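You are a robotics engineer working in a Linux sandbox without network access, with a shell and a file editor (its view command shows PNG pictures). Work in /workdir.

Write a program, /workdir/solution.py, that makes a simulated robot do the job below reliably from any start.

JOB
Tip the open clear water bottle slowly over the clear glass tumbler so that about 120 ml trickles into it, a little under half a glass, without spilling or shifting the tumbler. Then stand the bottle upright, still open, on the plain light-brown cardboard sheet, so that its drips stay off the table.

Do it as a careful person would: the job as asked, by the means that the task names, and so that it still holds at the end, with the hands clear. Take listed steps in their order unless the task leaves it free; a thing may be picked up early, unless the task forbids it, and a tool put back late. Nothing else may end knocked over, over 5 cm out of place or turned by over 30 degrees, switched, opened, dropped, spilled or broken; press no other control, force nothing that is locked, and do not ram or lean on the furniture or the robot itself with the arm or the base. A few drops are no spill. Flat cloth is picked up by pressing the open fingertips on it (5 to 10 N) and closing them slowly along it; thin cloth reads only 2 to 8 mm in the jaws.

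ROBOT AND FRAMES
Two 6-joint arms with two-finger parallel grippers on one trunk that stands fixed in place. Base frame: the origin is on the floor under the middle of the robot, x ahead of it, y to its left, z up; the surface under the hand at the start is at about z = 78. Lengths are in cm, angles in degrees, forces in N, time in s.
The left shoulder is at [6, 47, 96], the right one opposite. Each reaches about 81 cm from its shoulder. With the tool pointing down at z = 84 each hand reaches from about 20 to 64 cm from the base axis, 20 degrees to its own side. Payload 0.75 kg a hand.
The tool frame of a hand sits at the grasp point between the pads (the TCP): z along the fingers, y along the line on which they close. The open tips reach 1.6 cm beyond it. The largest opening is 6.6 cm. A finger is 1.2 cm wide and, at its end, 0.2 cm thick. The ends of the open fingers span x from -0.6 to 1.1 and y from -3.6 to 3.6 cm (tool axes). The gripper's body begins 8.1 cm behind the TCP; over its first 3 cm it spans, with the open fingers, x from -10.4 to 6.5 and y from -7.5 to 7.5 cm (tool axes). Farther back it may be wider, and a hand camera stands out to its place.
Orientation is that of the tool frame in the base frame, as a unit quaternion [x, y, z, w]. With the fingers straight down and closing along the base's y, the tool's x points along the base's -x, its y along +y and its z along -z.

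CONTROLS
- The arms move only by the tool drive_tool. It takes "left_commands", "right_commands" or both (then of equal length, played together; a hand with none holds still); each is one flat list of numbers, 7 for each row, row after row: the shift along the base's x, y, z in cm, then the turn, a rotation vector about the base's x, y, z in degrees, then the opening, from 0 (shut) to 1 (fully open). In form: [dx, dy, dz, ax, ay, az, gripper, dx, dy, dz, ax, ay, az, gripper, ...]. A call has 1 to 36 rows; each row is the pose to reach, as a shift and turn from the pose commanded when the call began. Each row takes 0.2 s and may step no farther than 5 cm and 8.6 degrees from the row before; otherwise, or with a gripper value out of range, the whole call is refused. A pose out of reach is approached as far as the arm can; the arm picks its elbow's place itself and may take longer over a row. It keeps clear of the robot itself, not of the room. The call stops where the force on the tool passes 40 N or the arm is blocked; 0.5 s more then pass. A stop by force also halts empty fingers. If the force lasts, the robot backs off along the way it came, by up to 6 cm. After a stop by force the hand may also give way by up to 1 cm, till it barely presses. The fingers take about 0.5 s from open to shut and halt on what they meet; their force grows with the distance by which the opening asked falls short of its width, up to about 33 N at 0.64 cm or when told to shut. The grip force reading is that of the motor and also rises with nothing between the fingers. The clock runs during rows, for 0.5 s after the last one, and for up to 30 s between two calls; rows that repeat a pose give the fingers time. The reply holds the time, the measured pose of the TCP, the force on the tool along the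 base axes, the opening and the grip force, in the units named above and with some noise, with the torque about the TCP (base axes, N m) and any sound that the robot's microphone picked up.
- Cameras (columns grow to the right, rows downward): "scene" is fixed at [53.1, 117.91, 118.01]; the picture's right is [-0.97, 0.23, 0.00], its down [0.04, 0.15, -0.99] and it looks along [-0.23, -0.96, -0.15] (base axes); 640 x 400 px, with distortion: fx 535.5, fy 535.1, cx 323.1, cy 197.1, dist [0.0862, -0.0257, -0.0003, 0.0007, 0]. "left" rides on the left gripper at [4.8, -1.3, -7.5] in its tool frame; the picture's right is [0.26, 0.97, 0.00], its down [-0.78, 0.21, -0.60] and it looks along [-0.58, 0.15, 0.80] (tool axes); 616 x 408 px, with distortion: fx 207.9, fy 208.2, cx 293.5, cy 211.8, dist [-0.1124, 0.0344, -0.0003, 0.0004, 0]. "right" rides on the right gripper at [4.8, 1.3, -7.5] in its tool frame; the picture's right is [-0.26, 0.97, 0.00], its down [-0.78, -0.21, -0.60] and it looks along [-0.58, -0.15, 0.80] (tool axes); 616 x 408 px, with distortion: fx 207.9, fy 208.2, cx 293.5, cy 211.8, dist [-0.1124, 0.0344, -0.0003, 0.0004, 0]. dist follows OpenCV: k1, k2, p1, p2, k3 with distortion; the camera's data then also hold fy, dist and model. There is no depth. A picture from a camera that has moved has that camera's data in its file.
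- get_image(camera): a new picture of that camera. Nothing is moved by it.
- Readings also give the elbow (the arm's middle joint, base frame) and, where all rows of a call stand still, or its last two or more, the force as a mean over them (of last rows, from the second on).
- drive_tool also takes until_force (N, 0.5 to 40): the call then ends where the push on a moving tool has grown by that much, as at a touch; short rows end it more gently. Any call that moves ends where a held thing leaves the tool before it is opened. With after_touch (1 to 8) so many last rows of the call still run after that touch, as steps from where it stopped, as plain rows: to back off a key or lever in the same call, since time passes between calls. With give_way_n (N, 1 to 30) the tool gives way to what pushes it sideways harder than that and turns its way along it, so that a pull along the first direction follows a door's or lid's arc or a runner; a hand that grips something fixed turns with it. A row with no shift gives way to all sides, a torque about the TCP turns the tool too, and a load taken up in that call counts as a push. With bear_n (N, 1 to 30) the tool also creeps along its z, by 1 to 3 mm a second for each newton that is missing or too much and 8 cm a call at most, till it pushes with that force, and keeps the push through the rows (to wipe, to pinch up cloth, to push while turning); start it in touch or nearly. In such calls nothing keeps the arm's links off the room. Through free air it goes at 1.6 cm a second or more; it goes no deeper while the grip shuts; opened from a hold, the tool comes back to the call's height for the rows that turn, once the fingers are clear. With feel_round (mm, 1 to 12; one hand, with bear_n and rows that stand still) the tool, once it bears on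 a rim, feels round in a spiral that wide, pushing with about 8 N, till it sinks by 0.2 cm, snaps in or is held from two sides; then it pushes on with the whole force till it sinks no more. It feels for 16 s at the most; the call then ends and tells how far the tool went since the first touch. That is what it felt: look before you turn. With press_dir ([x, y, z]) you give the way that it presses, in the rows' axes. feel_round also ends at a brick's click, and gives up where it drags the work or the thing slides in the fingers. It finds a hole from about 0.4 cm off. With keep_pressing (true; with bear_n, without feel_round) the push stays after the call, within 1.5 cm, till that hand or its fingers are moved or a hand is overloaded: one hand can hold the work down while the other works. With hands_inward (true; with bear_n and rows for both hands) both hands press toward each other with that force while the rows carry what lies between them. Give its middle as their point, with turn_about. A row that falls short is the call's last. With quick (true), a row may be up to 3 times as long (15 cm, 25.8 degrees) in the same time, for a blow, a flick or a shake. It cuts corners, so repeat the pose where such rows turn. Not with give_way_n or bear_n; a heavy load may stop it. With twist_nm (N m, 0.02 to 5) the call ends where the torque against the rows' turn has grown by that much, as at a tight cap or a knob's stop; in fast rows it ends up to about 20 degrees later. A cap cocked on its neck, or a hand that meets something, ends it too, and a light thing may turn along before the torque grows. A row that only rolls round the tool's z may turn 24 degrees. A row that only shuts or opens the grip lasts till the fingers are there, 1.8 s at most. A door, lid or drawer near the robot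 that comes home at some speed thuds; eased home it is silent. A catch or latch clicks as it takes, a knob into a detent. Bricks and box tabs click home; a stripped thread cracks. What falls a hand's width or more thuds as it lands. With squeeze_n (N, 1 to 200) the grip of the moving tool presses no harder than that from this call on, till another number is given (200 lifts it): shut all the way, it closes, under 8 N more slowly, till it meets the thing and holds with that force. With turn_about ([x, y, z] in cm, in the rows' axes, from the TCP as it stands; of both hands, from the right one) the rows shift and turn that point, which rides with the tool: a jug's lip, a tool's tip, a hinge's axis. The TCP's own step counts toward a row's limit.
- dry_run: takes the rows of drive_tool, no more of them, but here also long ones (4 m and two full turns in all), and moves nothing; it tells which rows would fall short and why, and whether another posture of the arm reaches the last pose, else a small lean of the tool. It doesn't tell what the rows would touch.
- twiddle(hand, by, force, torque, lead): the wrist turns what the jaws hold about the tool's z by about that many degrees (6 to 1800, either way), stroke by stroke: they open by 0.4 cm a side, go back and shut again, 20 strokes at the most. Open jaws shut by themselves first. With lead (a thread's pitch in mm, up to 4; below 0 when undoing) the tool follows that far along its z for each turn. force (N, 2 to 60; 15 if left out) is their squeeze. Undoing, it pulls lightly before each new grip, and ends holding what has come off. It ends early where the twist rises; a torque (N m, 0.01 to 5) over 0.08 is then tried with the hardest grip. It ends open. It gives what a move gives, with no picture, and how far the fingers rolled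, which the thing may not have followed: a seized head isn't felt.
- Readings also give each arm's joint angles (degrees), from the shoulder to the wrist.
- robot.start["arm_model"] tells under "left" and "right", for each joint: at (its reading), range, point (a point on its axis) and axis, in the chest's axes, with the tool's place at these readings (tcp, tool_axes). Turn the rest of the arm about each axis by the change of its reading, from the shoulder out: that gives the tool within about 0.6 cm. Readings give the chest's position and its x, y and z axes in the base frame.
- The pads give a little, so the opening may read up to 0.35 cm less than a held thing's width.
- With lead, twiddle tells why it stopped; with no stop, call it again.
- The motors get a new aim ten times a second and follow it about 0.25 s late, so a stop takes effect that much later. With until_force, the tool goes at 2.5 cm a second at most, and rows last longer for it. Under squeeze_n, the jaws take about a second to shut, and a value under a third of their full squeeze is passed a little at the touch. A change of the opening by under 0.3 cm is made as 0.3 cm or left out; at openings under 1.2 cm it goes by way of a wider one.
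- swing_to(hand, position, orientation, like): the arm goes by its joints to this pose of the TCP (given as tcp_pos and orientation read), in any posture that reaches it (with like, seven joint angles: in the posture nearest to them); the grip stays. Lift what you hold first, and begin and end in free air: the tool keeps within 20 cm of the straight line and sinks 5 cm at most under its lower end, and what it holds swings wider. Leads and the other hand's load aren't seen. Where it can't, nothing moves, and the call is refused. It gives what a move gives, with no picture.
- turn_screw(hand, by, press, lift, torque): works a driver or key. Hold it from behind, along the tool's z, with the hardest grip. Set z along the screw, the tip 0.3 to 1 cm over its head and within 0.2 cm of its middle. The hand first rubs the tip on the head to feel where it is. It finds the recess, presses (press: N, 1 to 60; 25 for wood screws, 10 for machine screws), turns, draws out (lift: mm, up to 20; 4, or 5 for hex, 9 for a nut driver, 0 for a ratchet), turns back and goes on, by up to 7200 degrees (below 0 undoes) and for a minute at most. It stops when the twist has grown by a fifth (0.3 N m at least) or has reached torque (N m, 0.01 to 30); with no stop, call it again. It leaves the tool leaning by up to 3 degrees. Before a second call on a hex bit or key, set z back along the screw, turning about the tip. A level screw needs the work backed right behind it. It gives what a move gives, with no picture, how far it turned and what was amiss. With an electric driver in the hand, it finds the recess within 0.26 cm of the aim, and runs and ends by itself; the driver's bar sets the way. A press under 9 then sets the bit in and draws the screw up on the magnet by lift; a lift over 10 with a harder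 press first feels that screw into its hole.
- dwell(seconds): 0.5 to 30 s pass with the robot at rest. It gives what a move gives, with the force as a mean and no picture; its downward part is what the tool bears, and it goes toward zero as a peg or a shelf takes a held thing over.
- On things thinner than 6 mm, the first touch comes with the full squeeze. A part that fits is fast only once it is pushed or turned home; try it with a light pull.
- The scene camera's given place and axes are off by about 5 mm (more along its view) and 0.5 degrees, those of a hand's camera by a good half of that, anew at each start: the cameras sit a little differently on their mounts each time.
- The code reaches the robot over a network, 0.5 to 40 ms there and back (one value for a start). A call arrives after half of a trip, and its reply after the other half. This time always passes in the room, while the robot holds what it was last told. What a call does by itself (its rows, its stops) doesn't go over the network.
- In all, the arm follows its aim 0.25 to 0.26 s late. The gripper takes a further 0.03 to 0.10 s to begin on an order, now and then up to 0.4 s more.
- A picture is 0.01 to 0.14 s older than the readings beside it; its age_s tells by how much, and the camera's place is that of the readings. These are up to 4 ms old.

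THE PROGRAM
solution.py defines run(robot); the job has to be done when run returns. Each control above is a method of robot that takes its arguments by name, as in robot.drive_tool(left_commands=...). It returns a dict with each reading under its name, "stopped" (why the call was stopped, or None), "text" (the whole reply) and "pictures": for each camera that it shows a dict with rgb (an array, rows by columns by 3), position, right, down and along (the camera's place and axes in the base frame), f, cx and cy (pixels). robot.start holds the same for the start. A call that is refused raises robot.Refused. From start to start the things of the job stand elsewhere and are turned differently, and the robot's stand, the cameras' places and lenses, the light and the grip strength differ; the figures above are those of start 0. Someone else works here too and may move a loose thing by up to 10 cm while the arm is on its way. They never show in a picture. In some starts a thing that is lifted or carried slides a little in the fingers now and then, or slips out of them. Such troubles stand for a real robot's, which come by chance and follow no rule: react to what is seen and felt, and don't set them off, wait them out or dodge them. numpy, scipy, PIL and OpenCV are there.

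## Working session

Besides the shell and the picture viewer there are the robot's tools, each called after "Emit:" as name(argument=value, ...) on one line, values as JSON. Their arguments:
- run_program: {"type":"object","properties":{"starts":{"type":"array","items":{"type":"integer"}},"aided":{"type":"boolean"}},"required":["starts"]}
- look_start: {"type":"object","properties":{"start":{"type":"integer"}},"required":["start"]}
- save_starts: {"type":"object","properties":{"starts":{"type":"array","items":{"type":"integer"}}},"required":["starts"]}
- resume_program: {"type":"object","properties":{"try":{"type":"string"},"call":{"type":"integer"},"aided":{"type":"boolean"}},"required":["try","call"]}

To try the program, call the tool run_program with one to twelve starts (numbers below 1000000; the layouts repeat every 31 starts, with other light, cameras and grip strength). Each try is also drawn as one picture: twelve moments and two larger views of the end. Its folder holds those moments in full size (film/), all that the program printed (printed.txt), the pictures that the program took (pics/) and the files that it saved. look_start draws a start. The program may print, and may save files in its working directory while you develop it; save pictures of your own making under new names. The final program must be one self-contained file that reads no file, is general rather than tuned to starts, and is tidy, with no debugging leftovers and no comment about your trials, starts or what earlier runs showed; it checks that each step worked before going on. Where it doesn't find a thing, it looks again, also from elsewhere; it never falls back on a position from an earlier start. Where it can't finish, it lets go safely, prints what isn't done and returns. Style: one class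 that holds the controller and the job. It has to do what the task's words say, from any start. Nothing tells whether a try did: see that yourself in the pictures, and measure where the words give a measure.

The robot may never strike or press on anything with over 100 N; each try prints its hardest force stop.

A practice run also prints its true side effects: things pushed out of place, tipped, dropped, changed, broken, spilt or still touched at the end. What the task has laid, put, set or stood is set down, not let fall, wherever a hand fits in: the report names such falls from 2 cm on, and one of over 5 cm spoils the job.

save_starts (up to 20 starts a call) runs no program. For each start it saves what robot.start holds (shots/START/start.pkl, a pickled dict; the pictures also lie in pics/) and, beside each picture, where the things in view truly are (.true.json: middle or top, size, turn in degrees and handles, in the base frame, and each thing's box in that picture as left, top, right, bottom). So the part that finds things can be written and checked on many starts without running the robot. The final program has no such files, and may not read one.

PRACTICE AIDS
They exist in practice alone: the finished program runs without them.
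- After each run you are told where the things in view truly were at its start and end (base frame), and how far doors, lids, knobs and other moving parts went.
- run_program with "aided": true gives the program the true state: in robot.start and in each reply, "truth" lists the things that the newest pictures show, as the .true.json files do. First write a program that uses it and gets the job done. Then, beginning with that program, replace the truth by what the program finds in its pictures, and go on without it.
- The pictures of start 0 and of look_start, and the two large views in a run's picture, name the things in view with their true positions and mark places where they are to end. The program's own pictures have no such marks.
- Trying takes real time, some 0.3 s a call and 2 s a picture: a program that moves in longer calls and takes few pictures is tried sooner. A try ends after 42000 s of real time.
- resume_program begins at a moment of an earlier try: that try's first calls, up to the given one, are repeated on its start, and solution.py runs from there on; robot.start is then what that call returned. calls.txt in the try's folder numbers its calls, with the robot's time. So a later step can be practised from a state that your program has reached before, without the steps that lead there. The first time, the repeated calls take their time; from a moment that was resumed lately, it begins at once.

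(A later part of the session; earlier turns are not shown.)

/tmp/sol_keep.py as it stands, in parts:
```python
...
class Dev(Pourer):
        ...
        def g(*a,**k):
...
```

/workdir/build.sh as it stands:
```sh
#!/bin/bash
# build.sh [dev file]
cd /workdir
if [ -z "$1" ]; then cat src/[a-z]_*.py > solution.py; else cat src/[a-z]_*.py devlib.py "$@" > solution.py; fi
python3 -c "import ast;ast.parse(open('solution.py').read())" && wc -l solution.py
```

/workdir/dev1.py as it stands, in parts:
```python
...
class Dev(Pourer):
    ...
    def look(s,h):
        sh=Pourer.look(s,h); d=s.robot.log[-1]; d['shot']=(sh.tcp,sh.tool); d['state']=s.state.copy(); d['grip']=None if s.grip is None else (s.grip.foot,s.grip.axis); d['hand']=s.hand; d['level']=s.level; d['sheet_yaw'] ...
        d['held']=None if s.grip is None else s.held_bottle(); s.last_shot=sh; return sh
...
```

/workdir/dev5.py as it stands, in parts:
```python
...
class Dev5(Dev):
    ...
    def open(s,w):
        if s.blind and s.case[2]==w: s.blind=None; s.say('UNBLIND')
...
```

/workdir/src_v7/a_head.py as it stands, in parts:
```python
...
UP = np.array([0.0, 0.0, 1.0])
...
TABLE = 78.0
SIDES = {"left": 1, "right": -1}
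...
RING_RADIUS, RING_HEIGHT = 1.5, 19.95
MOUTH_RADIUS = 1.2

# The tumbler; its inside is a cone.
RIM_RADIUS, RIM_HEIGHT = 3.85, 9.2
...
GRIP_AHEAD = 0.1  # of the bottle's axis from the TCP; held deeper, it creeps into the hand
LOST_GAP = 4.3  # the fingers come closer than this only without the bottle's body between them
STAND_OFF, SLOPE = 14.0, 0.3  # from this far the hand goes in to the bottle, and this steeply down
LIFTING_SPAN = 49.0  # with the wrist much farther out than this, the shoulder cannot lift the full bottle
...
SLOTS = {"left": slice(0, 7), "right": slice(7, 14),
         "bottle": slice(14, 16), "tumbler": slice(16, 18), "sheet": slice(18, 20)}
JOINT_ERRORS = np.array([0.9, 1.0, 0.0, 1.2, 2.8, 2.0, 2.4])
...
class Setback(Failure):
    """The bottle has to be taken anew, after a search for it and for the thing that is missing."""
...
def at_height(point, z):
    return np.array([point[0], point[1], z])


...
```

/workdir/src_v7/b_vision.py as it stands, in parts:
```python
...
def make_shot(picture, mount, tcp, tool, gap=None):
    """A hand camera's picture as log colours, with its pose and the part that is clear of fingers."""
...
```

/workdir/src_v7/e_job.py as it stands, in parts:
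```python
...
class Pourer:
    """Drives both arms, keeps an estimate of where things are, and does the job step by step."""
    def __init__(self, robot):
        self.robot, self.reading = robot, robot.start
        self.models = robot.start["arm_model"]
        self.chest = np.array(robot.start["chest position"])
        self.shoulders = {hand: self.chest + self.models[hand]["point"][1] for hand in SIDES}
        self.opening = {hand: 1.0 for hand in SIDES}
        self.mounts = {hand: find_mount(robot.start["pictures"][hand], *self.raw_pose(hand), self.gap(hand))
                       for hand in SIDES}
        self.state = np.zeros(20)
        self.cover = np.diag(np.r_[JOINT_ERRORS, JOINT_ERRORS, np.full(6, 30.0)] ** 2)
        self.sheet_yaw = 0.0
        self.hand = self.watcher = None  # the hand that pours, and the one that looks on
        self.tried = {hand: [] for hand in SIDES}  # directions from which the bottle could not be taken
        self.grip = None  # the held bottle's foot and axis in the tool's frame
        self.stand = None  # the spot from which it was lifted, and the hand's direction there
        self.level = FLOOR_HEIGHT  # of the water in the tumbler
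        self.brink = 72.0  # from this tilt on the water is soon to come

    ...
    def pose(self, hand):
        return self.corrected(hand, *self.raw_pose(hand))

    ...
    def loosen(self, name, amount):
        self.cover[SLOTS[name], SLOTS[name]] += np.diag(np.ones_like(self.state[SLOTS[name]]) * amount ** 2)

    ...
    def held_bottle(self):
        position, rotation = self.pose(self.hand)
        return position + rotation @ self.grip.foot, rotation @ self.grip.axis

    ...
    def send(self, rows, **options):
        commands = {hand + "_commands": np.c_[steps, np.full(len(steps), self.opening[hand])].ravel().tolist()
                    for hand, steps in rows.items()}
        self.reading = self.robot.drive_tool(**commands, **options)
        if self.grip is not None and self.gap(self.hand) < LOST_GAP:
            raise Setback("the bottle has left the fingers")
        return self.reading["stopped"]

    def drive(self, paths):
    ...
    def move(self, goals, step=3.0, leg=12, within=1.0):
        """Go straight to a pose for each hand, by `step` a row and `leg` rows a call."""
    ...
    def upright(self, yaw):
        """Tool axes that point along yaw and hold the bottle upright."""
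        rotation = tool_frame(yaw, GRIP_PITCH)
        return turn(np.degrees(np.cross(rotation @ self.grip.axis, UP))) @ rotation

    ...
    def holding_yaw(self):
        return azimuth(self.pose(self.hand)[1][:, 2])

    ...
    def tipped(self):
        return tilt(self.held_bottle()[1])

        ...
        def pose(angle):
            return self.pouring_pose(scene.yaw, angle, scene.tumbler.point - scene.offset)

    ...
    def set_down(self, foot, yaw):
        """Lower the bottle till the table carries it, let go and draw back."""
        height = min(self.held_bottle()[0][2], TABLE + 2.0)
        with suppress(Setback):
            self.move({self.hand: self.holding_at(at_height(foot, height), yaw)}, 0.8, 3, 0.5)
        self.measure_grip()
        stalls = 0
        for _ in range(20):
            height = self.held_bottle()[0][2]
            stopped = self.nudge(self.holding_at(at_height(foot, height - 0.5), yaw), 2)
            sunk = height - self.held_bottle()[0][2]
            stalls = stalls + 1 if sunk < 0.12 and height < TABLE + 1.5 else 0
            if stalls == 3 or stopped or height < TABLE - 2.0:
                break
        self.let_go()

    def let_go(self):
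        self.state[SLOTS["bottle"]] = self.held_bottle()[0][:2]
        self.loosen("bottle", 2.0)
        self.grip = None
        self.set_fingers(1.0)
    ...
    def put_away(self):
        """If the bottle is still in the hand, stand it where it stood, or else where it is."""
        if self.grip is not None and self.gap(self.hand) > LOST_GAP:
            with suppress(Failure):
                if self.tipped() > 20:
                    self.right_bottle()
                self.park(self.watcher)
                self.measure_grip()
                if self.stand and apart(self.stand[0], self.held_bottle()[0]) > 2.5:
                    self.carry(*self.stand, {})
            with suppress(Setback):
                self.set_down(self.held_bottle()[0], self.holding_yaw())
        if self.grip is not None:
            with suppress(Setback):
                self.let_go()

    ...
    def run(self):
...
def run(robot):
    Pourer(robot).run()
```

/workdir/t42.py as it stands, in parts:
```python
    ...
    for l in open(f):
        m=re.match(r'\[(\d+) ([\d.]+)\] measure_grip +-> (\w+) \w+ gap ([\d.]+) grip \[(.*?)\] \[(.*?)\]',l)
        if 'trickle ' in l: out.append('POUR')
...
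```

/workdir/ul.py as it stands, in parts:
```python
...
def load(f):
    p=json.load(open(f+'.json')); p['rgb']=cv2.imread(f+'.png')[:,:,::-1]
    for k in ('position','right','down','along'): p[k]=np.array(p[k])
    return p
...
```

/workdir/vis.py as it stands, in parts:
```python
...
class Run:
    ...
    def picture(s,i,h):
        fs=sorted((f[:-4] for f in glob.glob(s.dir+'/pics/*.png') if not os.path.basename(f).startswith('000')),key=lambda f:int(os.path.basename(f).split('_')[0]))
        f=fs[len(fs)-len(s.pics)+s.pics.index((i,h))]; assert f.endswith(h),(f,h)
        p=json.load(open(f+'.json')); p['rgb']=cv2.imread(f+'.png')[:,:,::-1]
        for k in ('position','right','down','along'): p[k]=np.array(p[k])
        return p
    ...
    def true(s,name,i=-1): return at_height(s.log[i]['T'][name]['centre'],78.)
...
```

```bash
cd /workdir && python3 - <<'E'
import pickle,glob,numpy as np
def show(run,a,b):
    log=pickle.load(open(f'runs/{run}/log.pkl','rb')); print('==',run,len(log))
    hand=None
    for i,d in enumerate(log[:b]):
        hand=d.get('hand') or hand
        if i<a: continue
        t=d.get('truth',{}).get('water bottle',{})
        if d['call']=='get_image':
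            if t: print('   ',i,'img',d['where'][1:3],t.get('centre'),t.get('tilt'))
        else: print(i,d['time_s'],[w for w in d['where'][2:] if w not in('g','move','drive')],d[hand+'_finger_gap'],d[hand+'_gripper_force'],d[hand+'_tcp_pos'],d[hand+'_wrist_force'][2],(d['stopped'] or '')[30:60])
show('019_start9',51,62); show('023_start4',450,464); show('029_start159',165,186)
E
grep -n "gap 4\.[0-9]" -B4 -A5 runs/037_start116/say.txt | cut -c1-190 | head -30
```

```text
== 019_start9 358
51 51.8 ['lift'] 5.42 17.8 [50.87, -3.86, 89.24] -4.5 
    52 img ['look', 'measure_grip'] [49.7, -3.8, 88.7] 0
53 53.1 ['lift'] 5.4 16.7 [51.0, -3.98, 90.49] -15.2 
54 55.4 ['lift'] 3.96 18.0 [51.2, -4.56, 95.1] 1.0 the held thing left the tool; 
55 56.9 ['set_fingers', 'let_go', 'put_away'] 6.55 0.1 [51.2, -4.56, 95.1] 0.8 
56 57.9 ['nudge', 'take_up_slack', 'back_off'] 6.55 0.0 [51.2, -4.47, 94.76] -5.3 
57 58.8 ['nudge', 'take_up_slack', 'back_off'] 6.55 0.1 [51.12, -4.62, 94.86] -8.3 
58 59.8 ['nudge', 'take_up_slack', 'back_off'] 6.55 0.2 [51.28, -4.62, 95.88] -6.4 
59 60.9 ['back_off'] 6.55 0.0 [50.69, -4.01, 96.66] -4.4 
60 61.8 ['back_off'] 6.55 0.2 [50.62, -3.89, 96.38] -4.5 
61 63.0 ['back_off'] 6.55 0.0 [50.09, -3.0, 96.45] -5.5 
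== 023_start4 584
    450 img ['look', 'measure_grip'] [29.5, 3.3, 88.8] 3
451 431.2 ['lift'] 5.31 23.1 [28.83, 2.72, 92.73] -8.6 
452 432.3 ['lift'] 4.35 19.1 [28.77, 2.7, 93.96] -13.2 
    453 img ['look', 'measure_grip'] [29.5, 3.4, 88.7] 3
454 435.0 ['hold_at_height'] 2.46 26.0 [28.52, 3.93, 97.39] 0.3 the held thing left the tool; 
455 436.3 ['set_down'] 2.46 25.8 [28.68, 4.05, 97.38] 15.0 
456 437.3 ['set_down', 'put_away'] 2.46 26.2 [28.74, 4.25, 97.42] 13.7 
457 438.8 ['set_fingers', 'let_go', 'put_away'] 6.59 0.1 [28.59, 4.76, 95.54] 5.0 
458 439.7 ['nudge', 'take_up_slack', 'back_off'] 6.59 0.0 [28.54, 4.83, 95.17] -7.6 
459 440.7 ['nudge', 'take_up_slack', 'back_off'] 6.59 0.1 [28.49, 4.86, 95.83] -8.7 
460 441.6 ['nudge', 'take_up_slack', 'back_off'] 6.59 0.0 [28.61, 4.83, 96.73] -9.3 
461 442.8 ['back_off'] 6.59 0.0 [28.84, 5.49, 97.35] -7.7 
462 443.7 ['back_off'] 6.59 0.1 [28.69, 5.84, 97.13] -7.7 
463 444.9 ['back_off'] 6.59 0.1 [28.72, 6.88, 97.42] -8.0 
== 029_start159 559
    165 img ['look', 'measure_grip'] [30.9, 2.6, 90.4] 1
166 166.6 ['lift'] 5.58 16.1 [30.02, 2.33, 92.05] -10.9 
    167 img ['look', 'measure_grip'] [30.8, 2.4, 88.8] 3
    168 img ['look', 'measure_grip'] [30.8, 2.4, 88.8] 3
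169 169.1 ['set_down'] 5.58 15.9 [29.71, 1.59, 92.11] -15.4 
170 171.0 ['set_down'] 3.94 18.6 [29.8, 0.09, 94.81] 0.1 the held thing left the tool; 
    171 img ['look', 'measure_grip'] [30.5, 1.9, 88.7] 1
172 172.6 ['nudge', 'set_down'] 3.94 18.7 [29.64, 0.11, 94.78] 1.4 
173 174.2 ['set_fingers', 'let_go', 'put_away'] 6.6 0.0 [29.68, 0.14, 94.57] -0.7 
174 175.1 ['nudge', 'take_up_slack', 'back_off'] 6.6 0.1 [29.52, 0.3, 94.2] -9.2 
175 176.1 ['nudge', 'take_up_slack', 'back_off'] 6.6 0.1 [29.62, 0.19, 94.87] -7.7 
176 177.0 ['nudge', 'take_up_slack', 'back_off'] 6.6 0.1 [29.69, 0.11, 95.88] -8.4 
177 178.2 ['back_off'] 6.6 0.1 [29.99, 0.74, 96.79] -5.1 
178 179.1 ['back_off'] 6.6 0.1 [29.73, 1.12, 96.29] -6.4 
179 180.2 ['back_off'] 6.6 0.1 [29.6, 2.14, 96.38] -4.9 
180 181.4 ['back_off'] 6.6 0.0 [29.74, 3.63, 97.11] -5.1 
181 182.7 ['back_off'] 6.6 0.0 [29.79, 7.19, 98.34] -5.5 
182 183.9 ['back_off'] 6.6 0.1 [29.78, 9.17, 98.61] -4.9 
183 185.6 ['rise'] 6.6 0.0 [29.99, 9.1, 112.17] -7.3 
184 188.9 ['park', 'survey', 'do_job'] 6.6 0.0 [41.92, 24.7, 111.38] -8.7 
185 190.8 ['go_over'] 6.6 0.1 [27.2, 34.08, 116.44] 7.1 
23-[124 125.1] set_fingers  -> None left
24-[125 125.1] measure_grip  -> True left gap 5.71 grip [-0.1  0.2  0.4] [-0. -0.  1.] mid [57.  -1.2 88.8] tilt 0.0 q 0.44 TRUE [57.5, -0.6, 88.7] 0
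25-[131 130.1] measure_grip  -> True left gap 5.69 grip [-0.1  0.2  0.4] [-0. -1.  1.] mid [56.  -0.2 88.9] tilt 0.7 q 0.45 TRUE [56.5, 0.4, 88.7] 1
26-[133 131.8] measure_grip  -> True left gap 5.71 grip [2.5 0.2 1. ] [-0. -1.  1.] mid [55.9 -0.6 88.8] tilt 0.0 q 0.44 TRUE [56.5, 0.0, 88.7] 0
27:[136 135.5] measure_grip  -> True left gap 4.75 grip [6.4 0.4 1.6] [-1. -3.  2.] mid [55.9 -0.1 88.8] tilt 2.1 q 0.33 TRUE [56.5, 0.3, 88.7] 2
28-[136 135.5] lift RAISED Setback the bottle could not be lifted
29-[136 135.5] take_bottle RAISED Setback the bottle could not be lifted
30:[137 135.5] measure_grip  -> True left gap 4.75 grip [6.4 0.4 1.6] [-1. -3.  3.] mid [55.9 -0.1 88.8] tilt 2.1 q 0.34 TRUE [56.5, 0.3, 88.7] 2
31:[139 138.4] measure_grip  -> True left gap 4.51 grip [6.8 0.5 1.5] [-1. -2.  3.] mid [56.  -0.  88.8] tilt 0.0 q 0.33 TRUE [56.8, 0.3, 88.7] 2
32-[140 140.4] set_down RAISED Setback the bottle has left the fingers
33-[141 141.9] set_fingers  -> None left
34-[149 150.5] back_off  -> None left
35-[149 150.5] put_away  -> None left
36-[167 170.3] survey  -> None left b[-0.85 -0.56] t[-0.82 -0.15] s[-0.77 -0.21]
```

```bash
cd /workdir && python3 - <<'E'
import pickle,glob,numpy as np
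# gap while the bottle is held at the present squeeze, and gap against the height at which it is held
lo=[]
for f in sorted(glob.glob('runs/03[78]_start*/log.pkl')+glob.glob('runs/042_start*/log.pkl')):
    log=pickle.load(open(f,'rb')); hand=None; held=False; g=[]
    for d in log:
        hand=d.get('hand') or hand
        if 'grip' in d: held=d['grip'] is not None
        if 'let_go' in d['where']: held=False
        if held and d['call']=='drive_tool' and hand+'_finger_gap' in d and d[hand+'_finger_gap']<6.3: g.append(d[hand+'_finger_gap'])
    lo.append((f.split('/')[1],min(g),round(float(np.median(g)),2)))
print(lo)
E
grep -h "measure_grip.*gap [2-5]\." runs/02*_start*/say.txt runs/03*_start*/say.txt runs/042*/say.txt | sed -E 's/.*-> (\w+) \w+ gap ([0-9.]+) grip \[ *([-0-9.]+).*/\1 \2 \3/' | awk '$3>3.2' | sort -k3 -n | uniq | tr '\n' ';'; cat dev8.py; cat dev6.py
```

```text
[('037_start101', 5.6, 5.6), ('037_start116', 4.27, 5.69), ('037_start137', 5.64, 5.67), ('037_start159', 5.58, 5.61), ('037_start181', 5.54, 5.59), ('037_start214', 5.55, 5.72), ('037_start217', 5.49, 5.63), ('037_start224', 5.52, 5.59), ('037_start35', 5.66, 5.71), ('037_start62', 5.47, 5.47), ('037_start93', 5.6, 5.74), ('037_start94', 5.61, 5.63), ('038_start116', 5.69, 5.69), ('038_start12', 5.33, 5.7), ('038_start177', 5.6, 5.62), ('038_start224', 5.53, 5.61), ('038_start28', 5.49, 5.75), ('038_start47', 5.74, 5.77), ('038_start56', 5.59, 5.66), ('038_start94', 5.57, 5.63), ('042_start269', 5.54, 5.57), ('042_start274', 5.66, 5.7), ('042_start275', 5.62, 5.64)]
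True 5.21 3.3;True 5.24 3.3;True 5.52 3.3;True 5.58 3.3;True 5.6 3.3;True 5.74 3.3;True 5.5 3.4;True 5.6 3.4;True 5.46 3.5;True 5.6 3.5;True 5.63 3.5;True 5.63 3.8;True 5.68 3.8;True 5.6 3.9;True 5.71 4.1;True 5.46 4.2;True 5.58 4.2;True 5.6 4.3;True 5.32 4.5;True 5.74 5.1;True 3.94 5.6;True 5.21 5.8;True 4.35 6.;True 4.75 6.4;True 4.51 6.8;# pretend once that the gauge has read far too much (only where the bottle starts nearer than x = 58)
class Dev8(Dev):
    faked=None
    def gauge(s,shot,scene,*a):
        shows=Dev.gauge(s,shot,scene,*a)
        if s.faked is None: s.faked=0 if s.x0<58 else 99
        if not a and s.faked<3 and s.level>s.when:
            s.faked+=1; s.level=scene.last_reading=5.0; s.say('FAKE')
        if a: s.faked=99
        return shows
def job(r):
    P=Dev8(r); b=r.true('water bottle'); P.x0=b[0]; P.when=(1.7,2.6,3.3)[int(abs(b[1])*7)%3]; print('when',P.when,'x',b[0])
    try: P.run()
    finally: print(P.hand,'t',P.reading['time_s'],'calls',len(r.log),'stops',sum(bool(d.get('stopped')) for d in r.log))
# pretend once that the bottle has slid, while it is tipped beside the tumbler and the watcher is low
class Dev6(Dev):
    faked=False
    def require_good_grip(s):
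        if not s.faked and s.tipped()>40:
            s.faked=True; raise Setback('pretended slide')
        Pourer.require_good_grip(s)
def job(r):
    P=Dev6(r)
    try: P.run()
    finally: print(P.hand,'t',P.reading['time_s'],'calls',len(r.log),'stops',sum(bool(d.get('stopped')) for d in r.log))
```

```bash
cd /workdir && python3 - <<'E'
def sub(f,a,b):
    s=open(f).read(); assert s.count(a)==1,(f,a,s.count(a)); open(f,'w').write(s.replace(a,b))
h,j='src/a_head.py','src/e_job.py'
sub(h,"LOST_GAP = 4.3  # the fingers come closer than this only without the bottle's body between them\n",
"BODY_GAP, EMPTY_GAP = 5.0, 1.8  # the fingers come closer only without the bottle's body, and without its neck\n")
sub(h,"MOUTH_RADIUS = 1.2\n","MOUTH_RADIUS = 1.2\nTAPER_WIDTHS, TAPER_HEIGHTS = (2.5, 5.0), (19.0, 15.5)  # at the neck and at the shoulder\n")
sub(j,'''        if self.grip is not None and self.gap(self.hand) < LOST_GAP:
            raise Setback("the bottle has left the fingers")
        return self.reading["stopped"]
''','''        stopped = self.reading["stopped"]
        if self.grip is not None and (self.gap(self.hand) < BODY_GAP or "left the tool" in str(stopped)):
            raise Setback("the bottle has slipped from the grip")
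        return stopped
''')
sub(j,'''        self.let_go()

    def let_go(self):
        self.state[SLOTS["bottle"]] = self.held_bottle()[0][:2]
        self.loosen("bottle", 2.0)
''','''        self.let_go(self.held_bottle()[0])

    def release_slipped(self):
        """Let go of a bottle that has slipped. If the fingers have caught its top, stand it up first."""
        gap = self.gap(self.hand)
        height = np.interp(gap, TAPER_WIDTHS, TAPER_HEIGHTS)
        foot = at_height(self.pose(self.hand)[0] - height * self.held_bottle()[1], TABLE)
        standing = foot + height * UP, self.upright(self.holding_yaw())
        self.grip = None
        if EMPTY_GAP < gap < BODY_GAP:
            with suppress(Setback):
                self.move({self.hand: standing}, 1.0, 4, 2.0)
        self.let_go(foot)

    def let_go(self, foot):
        self.state[SLOTS["bottle"]] = foot[:2]
        self.loosen("bottle", 2.0)
''')
sub(j,"self.gap(self.hand) > LOST_GAP:","self.gap(self.hand) >= BODY_GAP:")
sub(j,'''                self.let_go()
''','''                self.release_slipped()
''')
E
cat > dev9.py <<'E'
# emulate a slip by easing the fingers for a moment (practice only), at a tilt that depends on the layout; end after the recovery
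class Done(Exception): pass
class Dev9(Dev):
    faked=False; poured_once=False
    def send(s,rows,**k):
        v=Dev.send(s,rows,**k)
        if not s.faked and s.grip is not None and s.tipped()>s.when:
            s.faked=True; key=s.hand+'_commands'; z=[0.]*6
            s.robot.drive_tool(**{key:z+[1.0]+z+[0.0]+z+[0.0]+z+[0.0]})
            s.reading=s.robot.drive_tool(**{key:(z+[0.0])*4}); s.peek('slipped')
            return Dev.send(s,{s.hand:np.zeros((1,6))})
        return v
    def peek(s,t):
        s.robot.get_image(camera='scene'); b=s.robot.truth['water bottle']
        print(t,s.reading['time_s'],'gap',s.gap(s.hand),'z',round(s.pose(s.hand)[0][2],1),b['centre'],b.get('tilt'),b.get('foot_top_z'))
    def let_go(s,foot):
        s.peek('before opening'); Dev.let_go(s,foot); s.peek('after')
        if s.faked: raise Done()
def job(r):
    P=Dev9(r); b=r.true('water bottle'); P.when={46:10,53:25,48:40,52:55}.get(int(b[0]),25); print('when',P.when)
    try: P.run()
    except Done: pass
    finally: print(P.hand,'t',P.reading['time_s'],'calls',len(r.log),'stops',sum(bool(d.get('stopped')) for d in r.log))
E
./build.sh dev1.py
```

```text
1723 solution.py
```

Emit:
run_program(starts=[317,312], aided=true)

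```text
start 317: the program ran to its end; ended at 154 s after 215 calls; force stops 0; side effects: none; picture: runs/054_start317/film.png
truly, at the start (base frame, cm): water bottle middle [45.5, -3.4, 88.6], turned 151.0 degrees; tumbler middle [31.5, 9.0, 82.6], turned -51.0 degrees; packing board middle [36.4, -28.1, 78.1], turned -65.0 degrees
truly, at the end (base frame, cm): water bottle middle [37.4, -27.9, 88.9], turned 169.0 degrees; tumbler middle [31.5, 9.0, 82.6], turned -51.0 degrees; packing board middle [36.4, -28.1, 78.1], turned -65.0 degrees; kitchen scale tare button middle [54.4, -32.5, 79.9], slid to -0.0 (shut 0.0, open 0.2); index card middle [55.5, -45.0, 78.0], turned -85.0 degrees; kitchen scale middle [63.0, -27.0, 78.9], turned -90.0 degrees
truly, parts that move: kitchen scale tare button slides from 0 (shut) to 2 (open) mm: -0 at the start, -0 to -0 on the way, -0 at the end; middle table drawer slides from 0 (shut) to 330 (open) mm: 0 at the start, 0 to 0 on the way, 0 at the end; poetry book cover turns from 0 (shut) to 180 (open) degrees: -0 at the start, -0 to -0 on the way, -0 at the end; spray bottle trigger turns from 0 (shut) to 20 (open) degrees: -0 at the start, -0 to -0 on the way, -0 at the end; left table drawer slides from 0 (shut) to 330 (open) mm: 0 at the start, 0 to 0 on the way, 0 at the end; right table drawer slides from 0 (shut) to 330 (open) mm: 0 at the start, 0 to 0 on the way, 0 at the end; history book cover turns from 0 (shut) to 180 (open) degrees: -0 at the start, -0 to -0 on the way, -0 at the end
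trickle True 126 ml; Poured about 126 ml; the bottle stands on the sheet.
right t 154.2 calls 216 stops 0

start 312: the program ran to its end; ended at 166 s after 237 calls; force stops 0; side effects: none; picture: runs/054_start312/film.png
truly, at the start (base frame, cm): water bottle middle [52.8, 8.9, 88.6], turned -108.0 degrees; tumbler middle [41.2, 11.5, 82.6], turned 71.0 degrees; packing board middle [37.1, -28.0, 78.1], turned -130.0 degrees; kitchen scale tare button middle [54.4, -27.5, 79.9], slid to -0.0 (shut 0.0, open 0.2)
truly, at the end (base frame, cm): water bottle middle [37.5, -25.6, 88.9], turned -170.0 degrees; tumbler middle [41.2, 11.5, 82.6], turned 71.0 degrees; packing board middle [37.1, -28.0, 78.1], turned -130.0 degrees; kitchen scale tare button middle [54.4, -27.5, 79.9], slid to -0.0 (shut 0.0, open 0.2)
truly, parts that move: kitchen scale tare button slides from 0 (shut) to 2 (open) mm: -0 at the start, -0 to -0 on the way, -0 at the end; spray bottle trigger turns from 0 (shut) to 20 (open) degrees: -0 at the start, -0 to -0 on the way, -0 at the end; middle table drawer slides from 0 (shut) to 330 (open) mm: 0 at the start, 0 to 0 on the way, 0 at the end; poetry book cover turns from 0 (shut) to 180 (open) degrees: -0 at the start, -0 to -0 on the way, -0 at the end; desk fan speed dial turns from 0 (shut) to 120 (open) degrees: 0 at the start, 0 to 0 on the way, 0 at the end; right table drawer slides from 0 (shut) to 330 (open) mm: 0 at the start, 0 to 0 on the way, 0 at the end; history book cover turns from 0 (shut) to 180 (open) degrees: -0 at the start, -0 to -0 on the way, -0 at the end
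trickle True 122 ml; Poured about 122 ml; the bottle stands on the sheet.
right t 166.3 calls 238 stops 0
```

```bash
cd /workdir && grep -n "lift\|glimpse" runs/054_start317/say.txt | head -3; python3 - <<'E'
import pickle,numpy as np,json
log=pickle.load(open('runs/054_start317/log.pkl','rb'))
d=next(d for d in log if 'glimpse' in d['where'] and 'state' in d)
L=lambda x: np.asarray(x).tolist()
data=dict(model=json.loads(json.dumps(log[0]['arm_model'],default=L)),mounts={h:{k:L(v) for k,v in m.items()} for h,m in log[0]['mounts'].items()},state=L(d['state']),grip=[L(x) for x in d['grip']],yaw=float(d['sheet_yaw']))
open('dev10.py','w').write('# go on from the moment at which 046_start317 holds the lifted bottle\nDATA='+repr(data)+'''
def find_mount(picture,tcp,tool,gap):
    m=SimpleNamespace(**{k:np.array(v) for k,v in DATA['mounts'][picture['hand']].items()})
    m.view=make_shot(picture,m,np.zeros(3),np.eye(3),6.6); m.margins=cv2.distanceTransform(np.uint8(m.view.free),cv2.DIST_L2,3); return m
class Dev10(Dev):
    skip=2
    def survey(s,a):
        s.skip-=1
        if s.skip<0: Pourer.survey(s,a)
    def take_bottle(s):
        s.skip-=1
        if s.skip<0: Pourer.take_bottle(s)
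    def peek(s,t):
        s.robot.get_image(camera='scene'); b=s.robot.truth['water bottle']
        print(t,s.reading['time_s'],'gap',s.gap(s.hand),'z',round(s.pose(s.hand)[0][2],1),b['centre'],b.get('tilt'),b.get('foot_top_z'))
    def let_go(s,foot):
        s.peek('before opening'); Dev.let_go(s,foot); s.peek('after')
def job(r):
    pics={h:{**r.get_image(camera=h)['pictures'][h],'hand':h} for h in SIDES}
    r.start={**r.start,'pictures':pics,'arm_model':DATA['model']}
    P=Dev10(r); P.state=np.array(DATA['state']); P.cover=np.diag(np.r_[JOINT_ERRORS*.3,JOINT_ERRORS*.3,np.full(6,.5)]**2); P.sheet_yaw=DATA['yaw']
    P.hand,P.watcher='right','left'; P.opening['right']=0.0; P.grip=SimpleNamespace(foot=np.array(DATA['grip'][0]),axis=np.array(DATA['grip'][1]))
    P.stand=P.held_bottle()[0],P.holding_yaw()
    try: P.run()
    finally: print(P.hand,'t',P.reading['time_s'],'calls',len(r.log),'stops',sum(bool(d.get('stopped')) for d in r.log))
''')
E
./build.sh dev1.py dev10.py
```

```text
8:[35 33.6] lift  -> None right gap 5.64 grip [ 0.  -0.2  0.1] [-0. -1.  0.] mid [45.5 -3.8 92.2] tilt 0.0
10:[37 35.9] glimpse ['tumbler'] -> True right
73:[172 114.4] glimpse ['sheet'] -> True right
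1749 solution.py
```

Emit:
resume_program(try="046_start317", call=38, aided=true)

```text
start 317: the program ran to its end; ended at 225 s after 248 calls; force stops 0; side effects: none; picture: runs/055_start317/film.png
truly, at the start (base frame, cm): water bottle middle [45.5, -3.4, 88.6], turned 151.0 degrees; tumbler middle [31.5, 9.0, 82.6], turned -51.0 degrees; packing board middle [36.4, -28.1, 78.1], turned -65.0 degrees
truly, at the end (base frame, cm): water bottle middle [36.8, -28.3, 88.9], turned 112.0 degrees; tumbler middle [31.5, 9.0, 82.6], turned -51.0 degrees; packing board middle [36.4, -28.1, 78.1], turned -65.0 degrees; kitchen scale tare button middle [54.4, -32.5, 79.9], slid to -0.0 (shut 0.0, open 0.2)
truly, parts that move: middle table drawer slides from 0 (shut) to 330 (open) mm: 0 at the start, 0 to 0 on the way, 0 at the end; kitchen scale tare button slides from 0 (shut) to 2 (open) mm: -0 at the start, -0 to -0 on the way, -0 at the end; spray bottle trigger turns from 0 (shut) to 20 (open) degrees: -0 at the start, -0 to -0 on the way, -0 at the end; poetry book cover turns from 0 (shut) to 180 (open) degrees: -0 at the start, -0 to -0 on the way, -0 at the end; left table drawer slides from 0 (shut) to 330 (open) mm: 0 at the start, 0 to 0 on the way, 0 at the end; right table drawer slides from 0 (shut) to 330 (open) mm: 0 at the start, 0 to 0 on the way, 0 at the end
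Starting anew: the bottle has slipped from the grip.
before opening 40.2 gap 4.42 z 94.8 [44.7, -0.2, 88.8] 8 [77.7, 100.0]
after 51.4 gap 6.55 z 98.7 [45.5, -1.4, 88.6] 0 [78.0, 99.3]
trickle True 120 ml; before opening 208.8 gap 5.62 z 87.6 [37.2, -27.2, 88.9] 0 [78.2, 99.6]
after 217.0 gap 6.6 z 88.8 [36.8, -28.3, 88.9] 0 [78.2, 99.5]
Poured about 120 ml; the bottle stands on the sheet.
right t 225.3 calls 249 stops 1
```

```bash
cd /workdir && ./build.sh dev1.py dev9.py
```

```text
1746 solution.py
```

Emit:
run_program(starts=[310,313,316,320], aided=true)

```text
start 310: the program ran to its end; ended at 128 s after 126 calls; force stops 0; side effects: none; picture: runs/056_start310/film.png
truly, at the start (base frame, cm): water bottle middle [46.4, 10.1, 88.6], turned -161.0 degrees; tumbler middle [34.4, 26.2, 82.6], turned 167.0 degrees; packing board middle [36.0, -23.8, 78.1], turned -129.0 degrees; poetry book cover middle [63.0, 41.6, 81.1], turned to -0.0 degrees (shut 0.0, open 180.0); book middle [63.0, 41.2, 79.5], turned -90.0 degrees; middle table drawer middle [44.8, -2.5, 65.7], slid to 0.0 (shut 0.0, open 33.0); lid middle [63.0, 5.0, 78.6], turned -90.0 degrees
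truly, at the end (base frame, cm): water bottle middle [46.0, 9.3, 88.6], turned -169.0 degrees; tumbler middle [34.4, 26.2, 82.6], turned 167.0 degrees; packing board middle [36.0, -23.8, 78.1], turned -129.0 degrees; lid middle [63.0, 5.0, 78.6], turned -90.0 degrees; middle table drawer middle [44.8, -2.5, 65.7], slid to 0.0 (shut 0.0, open 33.0); kitchen scale tare button middle [54.4, -22.5, 79.9], slid to -0.0 (shut 0.0, open 0.2); kitchen scale middle [63.0, -17.0, 78.9], turned -90.0 degrees; poetry book cover middle [64.5, 42.2, 81.1], turned to -0.0 degrees (shut 0.0, open 180.0); book middle [64.5, 41.7, 79.5], turned -89.0 degrees
truly, parts that move: poetry book cover turns from 0 (shut) to 180 (open) degrees: -0 at the start, -0 to -0 on the way, -0 at the end; middle table drawer slides from 0 (shut) to 330 (open) mm: 0 at the start, 0 to 0 on the way, 0 at the end; kitchen scale tare button slides from 0 (shut) to 2 (open) mm: -0 at the start, -0 to -0 on the way, -0 at the end; left table drawer slides from 0 (shut) to 330 (open) mm: 0 at the start, 0 to 0 on the way, 0 at the end; spray bottle trigger turns from 0 (shut) to 20 (open) degrees: -0 at the start, -0 to -0 on the way, -0 at the end
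when 10
slipped 66.5 gap 5.63 z 91.7 [44.5, 33.1, 88.8] 11 [77.5, 100.2]
Starting anew: the bottle has slid in the fingers.
before opening 118.0 gap 5.61 z 91.5 [46.3, 9.6, 88.7] 1 [78.0, 99.4]
after 128.2 gap 6.6 z 94.6 [46.0, 9.3, 88.6] 0 [78.0, 99.3]
left t 128.2 calls 127 stops 0

start 313: the program ran to its end; ended at 141 s after 187 calls; force stops 0; side effects: none; picture: runs/056_start313/film.png
truly, at the start (base frame, cm): water bottle middle [53.1, -6.9, 88.6], turned -53.0 degrees; tumbler middle [35.5, 8.4, 82.6], turned 32.0 degrees; packing board middle [35.7, -28.5, 78.1], turned -159.0 degrees
truly, at the end (base frame, cm): water bottle middle [53.0, 2.9, 88.6], turned -39.0 degrees; tumbler middle [35.5, 8.4, 82.6], turned 32.0 degrees; packing board middle [35.7, -28.5, 78.1], turned -159.0 degrees; lid middle [63.0, -5.0, 78.6], turned -90.0 degrees; kitchen scale middle [63.0, -27.0, 78.9], turned -90.0 degrees; kitchen scale tare button middle [54.4, -32.5, 79.9], slid to -0.0 (shut 0.0, open 0.2); spray bottle trigger middle [81.7, -16.6, 100.5], turned to -0.0 degrees (shut 0.0, open 20.0); middle table drawer middle [44.8, -12.5, 65.7], slid to 0.0 (shut 0.0, open 33.0); pencil middle [81.5, -4.0, 78.4], turned -81.0 degrees; spray bottle middle [83.0, -20.0, 91.5], turned -70.0 degrees; sponge middle [82.5, 13.5, 79.6]; poetry book cover middle [63.0, 31.6, 81.1], turned to -0.0 degrees (shut 0.0, open 180.0); left table drawer middle [44.8, 39.5, 65.7], slid to 0.0 (shut 0.0, open 33.0); book middle [63.0, 31.2, 79.5], turned -90.0 degrees
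truly, parts that move: kitchen scale tare button slides from 0 (shut) to 2 (open) mm: -0 at the start, -0 to -0 on the way, -0 at the end; poetry book cover turns from 0 (shut) to 180 (open) degrees: -0 at the start, -0 to -0 on the way, -0 at the end; spray bottle trigger turns from 0 (shut) to 20 (open) degrees: -0 at the start, -0 to -0 on the way, -0 at the end; middle table drawer slides from 0 (shut) to 330 (open) mm: 0 at the start, 0 to 0 on the way, 0 at the end; left table drawer slides from 0 (shut) to 330 (open) mm: 0 at the start, 0 to 0 on the way, 0 at the end
when 25
slipped 67.0 gap 5.57 z 92.4 [48.7, 4.4, 88.8] 13 [77.6, 100.0]
trickle False 0 ml; Starting anew: the bottle has slipped from the grip.
before opening 129.6 gap 4.21 z 94.5 [53.7, 2.5, 88.8] 3 [77.9, 99.6]
after 140.9 gap 6.59 z 98.7 [53.0, 2.9, 88.6] 0 [78.0, 99.3]
right t 140.9 calls 188 stops 0

start 316: the program ran to its end; ended at 169 s after 214 calls; force stops 1, the hardest at 40 N; side effects: water tipped; picture: runs/056_start316/film.png
truly, at the start (base frame, cm): water bottle middle [48.1, 5.4, 88.6], turned 148.0 degrees; tumbler middle [32.7, 15.3, 82.6], turned -173.0 degrees; packing board middle [35.6, -19.9, 78.1], turned -52.0 degrees; index card middle [55.5, -35.0, 78.0], turned -85.0 degrees; kitchen scale middle [63.0, -17.0, 78.9], turned -90.0 degrees; lid middle [63.0, 5.0, 78.6], turned -90.0 degrees
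truly, at the end (base frame, cm): water bottle middle [43.9, -1.5, 87.6], turned 156.0 degrees; tumbler middle [32.7, 15.3, 82.6], turned -173.0 degrees; packing board middle [35.6, -19.9, 78.1], turned -52.0 degrees; lid middle [63.0, 5.0, 78.6], turned -90.0 degrees; middle table drawer middle [44.8, -2.5, 65.7], slid to 0.0 (shut 0.0, open 33.0); kitchen scale middle [63.0, -17.0, 78.9], turned -90.0 degrees; index card middle [55.5, -35.0, 78.0], turned -85.0 degrees; index card middle [65.5, -34.5, 78.0], turned -93.0 degrees; spray bottle middle [83.0, -10.0, 91.5], turned -70.0 degrees; pencil middle [81.5, 6.0, 78.4], turned -81.0 degrees
truly, parts that move: kitchen scale tare button slides from 0 (shut) to 2 (open) mm: -0 at the start, -0 to -0 on the way, -0 at the end; middle table drawer slides from 0 (shut) to 330 (open) mm: 0 at the start, 0 to 0 on the way, 0 at the end; spray bottle trigger turns from 0 (shut) to 20 (open) degrees: -0 at the start, -0 to -0 on the way, -0 at the end; poetry book cover turns from 0 (shut) to 180 (open) degrees: -0 at the start, -0 to -0 on the way, -0 at the end; left table drawer slides from 0 (shut) to 330 (open) mm: 0 at the start, 0 to 0 on the way, 0 at the end
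when 40
slipped 69.4 gap 6.11 z 91.5 [44.5, 9.0, 90.4] 33 [79.4, 101.3]
trickle False 18 ml; Starting anew: the bottle does not show in the fingers.
before opening 156.2 gap 5.9 z 89.8 [47.9, 5.4, 88.9] 10 [77.6, 100.1]
after 168.7 gap 6.6 z 90.9 [43.9, -1.5, 87.6] 43 [77.3, 97.9]
right t 168.7 calls 215 stops 1

start 320: the program ran to its end; ended at 183 s after 224 calls; force stops 0; side effects: none; picture: runs/056_start320/film.png
truly, at the start (base frame, cm): water bottle middle [52.1, -11.3, 88.6], turned 139.0 degrees; tumbler middle [48.6, 8.6, 82.6], turned 97.0 degrees; packing board middle [38.0, -31.0, 78.1], turned -84.0 degrees; kitchen scale tare button middle [59.4, -32.5, 79.9], slid to -0.0 (shut 0.0, open 0.2)
truly, at the end (base frame, cm): water bottle middle [51.0, -14.3, 88.6], turned 124.0 degrees; tumbler middle [48.6, 8.6, 82.6], turned 97.0 degrees; packing board middle [38.0, -31.0, 78.1], turned -84.0 degrees; kitchen scale tare button middle [59.4, -32.5, 79.9], slid to -0.0 (shut 0.0, open 0.2); kitchen scale middle [68.0, -27.0, 78.9], turned -90.0 degrees; middle table drawer middle [49.8, -12.5, 65.7], slid to 0.0 (shut 0.0, open 33.0); lid middle [68.0, -5.0, 78.6], turned -90.0 degrees; index card middle [60.5, -45.0, 78.0], turned -85.0 degrees; index card middle [70.5, -44.5, 78.0], turned -93.0 degrees; spray bottle trigger middle [86.7, -16.6, 100.5], turned to -0.0 degrees (shut 0.0, open 20.0); spray bottle middle [88.0, -20.0, 91.5], turned -70.0 degrees; ink pad middle [80.5, -41.5, 78.6], turned -90.0 degrees
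truly, parts that move: kitchen scale tare button slides from 0 (shut) to 2 (open) mm: -0 at the start, -0 to -0 on the way, -0 at the end; middle table drawer slides from 0 (shut) to 330 (open) mm: 0 at the start, 0 to 0 on the way, 0 at the end; spray bottle trigger turns from 0 (shut) to 20 (open) degrees: -0 at the start, -0 to -0 on the way, -0 at the end; poetry book cover turns from 0 (shut) to 180 (open) degrees: -0 at the start, -0 to -0 on the way, -0 at the end; desk fan speed dial turns from 0 (shut) to 120 (open) degrees: 0 at the start, 0 to 0 on the way, 0 at the end; desk fan vanes turns from 0 (shut) to 180 (open) degrees: -0 at the start, -0 to -0 on the way, -0 at the end
when 55
slipped 68.1 gap 5.95 z 91.2 [56.1, -2.9, 90.2] 41 [79.8, 100.6]
trickle False 0 ml; Starting anew: the bottle has slid in the fingers.
before opening 171.2 gap 5.3 z 91.1 [51.8, -12.7, 88.8] 7 [77.8, 99.9]
after 182.6 gap 6.6 z 93.8 [51.0, -14.3, 88.6] 0 [78.0, 99.3]
right t 182.6 calls 225 stops 0
```

```bash
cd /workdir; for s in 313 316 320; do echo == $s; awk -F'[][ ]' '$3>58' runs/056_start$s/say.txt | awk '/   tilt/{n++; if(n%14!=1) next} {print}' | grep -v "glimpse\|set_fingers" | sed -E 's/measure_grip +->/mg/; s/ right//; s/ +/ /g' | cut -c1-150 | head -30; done
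```

```text
== 313
[60 60.2] come_alongside -> ok gap 5.68 grip [ 0.1 -0.1 0.2] [-0. -1. 0.] mid [47.1 5.3 93.2] tilt 0.0 match [0.33 0.51 0.55 0.58 0.72]
[70 72.4] mg False gap 5.57 grip [ 0.1 -0.1 0.2] [-0. -1. 0.] mid [46.3 5.6 90.9] tilt 59.6 q 0.45 TRUE [49.9, 3.9, 87.8] 39
[73 74.4] mg False gap 5.57 grip [ 0.1 -0.1 0.2] [-0. -1. 0.] mid [46.4 6.2 91.1] tilt 60.3 q 0.45 TRUE [50.1, 4.4, 88.0] 40
[74 74.4] aim -> True gap 5.57 grip [ 0.1 -0.1 0.2] [-0. -1. 0.] mid [46.4 6.2 91.1] tilt 60.3
[75 74.4] tilt 60.3 (40) wet -0.515 level 1.20 True vol 0 rate 0.0 lip [ 1.83 -0.07 7.79] off [-0.14 -0.72 -0.18]
[103 87.2] tilt 75.3 (55) wet -0.514 level 1.20 False vol 0 rate 0.0 lip [0.78 0.3 6.31] off [-0.11 -0.24 1.46]
[131 99.1] tilt 83.4 (63) wet -0.514 level 1.20 False vol 0 rate 0.0 lip [0.7 0.3 5.45] off [-0.02 0.05 2.33]
[159 111.2] tilt 91.4 (71) wet -0.515 level 1.20 False vol 0 rate 0.0 lip [ 0.89 -0.02 4.66] off [0.09 0.21 3.25]
[168 118.3] trickle -> False gap 5.57 grip [ 0.1 -0.1 0.2] [-0. -1. 0.] mid [46.6 6.4 90.6] tilt 61.4 level 1.20 vol 0
[172 125.5] pour RAISED Setback the bottle has slipped from the grip
[186 140.9] back_off -> None
== 316
[59 61.3] come_alongside -> ok gap 5.77 grip [-0.2 -0.1 0.3] [-0. -2. 0.] mid [44.2 9.8 93.2] tilt 0.0 match [0.34 0.46 0.54 0.52 0.72]
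[69 73.3] mg False gap 6.11 grip [-0.2 -0.1 0.3] [-0. -2. 0.] mid [43. 10.3 91.3] tilt 60.1 q 0.48 TRUE [44.5, 8.9, 89.6] 48
[73 76.4] mg False gap 6.11 grip [-0.2 -0.1 0.3] [-0. -2. 0.] mid [43.6 12.2 90.7] tilt 59.9 q 0.48 TRUE [45.1, 10.8, 89.1] 47
[74 76.4] aim -> True gap 6.11 grip [-0.2 -0.1 0.3] [-0. -2. 0.] mid [43.6 12.2 90.7] tilt 59.9
[75 76.4] tilt 59.9 (47) wet -0.567 level 1.20 True vol 0 rate 0.0 lip [ 2.25 -0.28 8.01] off [-0.47 -2.15 0.39]
[103 88.9] tilt 75.6 (63) wet -0.567 level 1.20 False vol 0 rate 0.0 lip [1.03 0.08 5.74] off [-0.35 -1.78 1.49]
[131 100.4] tilt 83.3 (70) wet -0.567 level 1.20 False vol 0 rate 0.0 lip [ 0.87 -0.02 4.6 ] off [-0.23 -1.59 2.09]
[159 111.7] tilt 90.6 (77) wet -0.488 level 1.20 False vol 0 rate 0.0 lip [ 0.83 -0.34 3.07] off [-0.08 -1.45 2.25]
[174 121.8] trickle -> False gap 6.11 grip [-0.2 -0.1 0.3] [-0. -2. 0.] mid [43.6 12.3 90. ] tilt 61.2 level 1.70 vol 18
[178 127.2] STOP ['right'] stopped in row 4 (right hand): the force on the tool passed its limit at 40 N (the readings are from after the stop); the c
[185 136.1] mg False gap 5.88 grip [-0.2 -0.1 0.3] [-0. -2. 0.] mid [44.4 11.9 93.4] tilt 0.0 q 0.48 TRUE [44.0, 11.6, 90.5] 11
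[185 136.1] pour RAISED Setback the bottle does not show in the fingers
[188 141.1] mg False gap 5.88 grip [-0.2 -0.1 0.3] [-0. -2. 0.] mid [44.5 11.9 93.7] tilt 0.4 q 0.48 TRUE [44.1, 11.6, 90.7] 11
[191 144.6] mg False gap 5.88 grip [-0.2 -0.1 0.3] [-0. -2. 0.] mid [48.3 5.5 93.3] tilt 0.0 q 0.48 TRUE [47.8, 5.2, 90.4] 11
[191 144.6] carry RAISED Setback the bottle does not show in the fingers
[196 151.8] SHORT {'right': np.float64(1.2)} ['move', 'move']
[197 151.8] mg True gap 5.8 grip [2.4 0. 0.9] [-1. -7. 5.] mid [48.4 5.8 89. ] tilt 8.7 q 0.37 TRUE [47.9, 5.5, 88.9] 9
[213 168.7] back_off -> None
== 320
[68 70.2] mg False gap 5.95 grip [-0. -0.1 0.1] [ 0. -2. -1.] mid [55. -1.1 91.1] tilt 59.6 q 0.47 TRUE [56.1, -3.1, 89.5] 44
[71 72.1] mg False gap 5.95 grip [-0. -0.1 0.1] [ 0. -2. -1.] mid [55.7 -0.6 90.4] tilt 60.3 q 0.47 TRUE [56.8, -2.5, 88.8] 45
[72 72.1] aim -> True gap 5.95 grip [-0. -0.1 0.1] [ 0. -2. -1.] mid [55.7 -0.6 90.4] tilt 60.3
[73 72.1] tilt 60.3 (45) wet -0.535 level 1.20 True vol 0 rate 0.0 lip [ 1.44 -1.21 7.93] off [-0.92 -0.48 0.58]
[101 84.8] tilt 75.4 (60) wet -0.536 level 1.20 False vol 0 rate 0.0 lip [ 0.87 -0.4 5.85] off [-0.48 -0.26 1.76]
[129 96.9] tilt 83.9 (68) wet -0.542 level 1.20 False vol 0 rate 0.0 lip [ 0.53 -0.54 4.56] off [-0.3 -0.27 2.45]
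[157 109.1] tilt 91.5 (76) wet -0.547 level 1.20 False vol 0 rate 0.0 lip [ 0.31 -1.01 3.2 ] off [-0.23 -0.38 2.83]
[164 115.8] trickle -> False gap 5.78 grip [-0. -0.1 0.1] [ 0. -2. -1.] mid [55.7 -0.6 89.8] tilt 61.3 level 1.20 vol 0
[171 126.1] mg True gap 5.33 grip [ 2.9 -0. 1.7] [ -0. -13. 1.] mid [56.7 -1. 90.2] tilt 11.1 q 0.28 TRUE [56.0, -1.3, 89.7] 5
[184 141.7] mg True gap 5.33 grip [2.7 0.3 1.9] [ -1. -14. 2.] mid [55.6 2.9 92.6] tilt 1.8 q 0.29 TRUE [54.7, 2.1, 92.1] 7
[185 141.7] carry -> True
[189 147.6] come_alongside RAISED Setback the bottle has slid in the fingers
[189 147.6] pour RAISED Setback the bottle has slid in the fingers
[192 152.4] mg True gap 5.33 grip [2.7 0.3 1.9] [ -1. -14. 2.] mid [55.6 3. 93.4] tilt 2.2 q 0.29 TRUE [54.9, 2.3, 92.9] 7
[195 155.9] mg True gap 5.33 grip [2.7 0.3 1.9] [ -1. -14. 2.] mid [55.4 -3.2 93.2] tilt 0.9 q 0.28 TRUE [54.7, -4.1, 92.8] 8
[198 158.3] mg True gap 5.33 grip [2.7 0.3 1.9] [ -1. -14. 3.] mid [53.7 -7.7 93.4] tilt 1.7 q 0.29 TRUE [53.1, -8.6, 93.1] 9
[201 160.6] mg True gap 5.33 grip [2.7 0.3 1.9] [ -1. -14. 3.] mid [ 52.1 -11.9 93.5] tilt 0.9 q 0.31 TRUE [51.5, -12.9, 93.2] 8
[202 160.6] carry -> True
[206 164.8] mg True gap 5.33 grip [2.7 0.3 1.9] [ -1. -14. 3.] mid [ 52. -12. 90.5] tilt 0.9 q 0.30 TRUE [51.4, -13.0, 90.3] 8
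[223 182.6] back_off -> None
```

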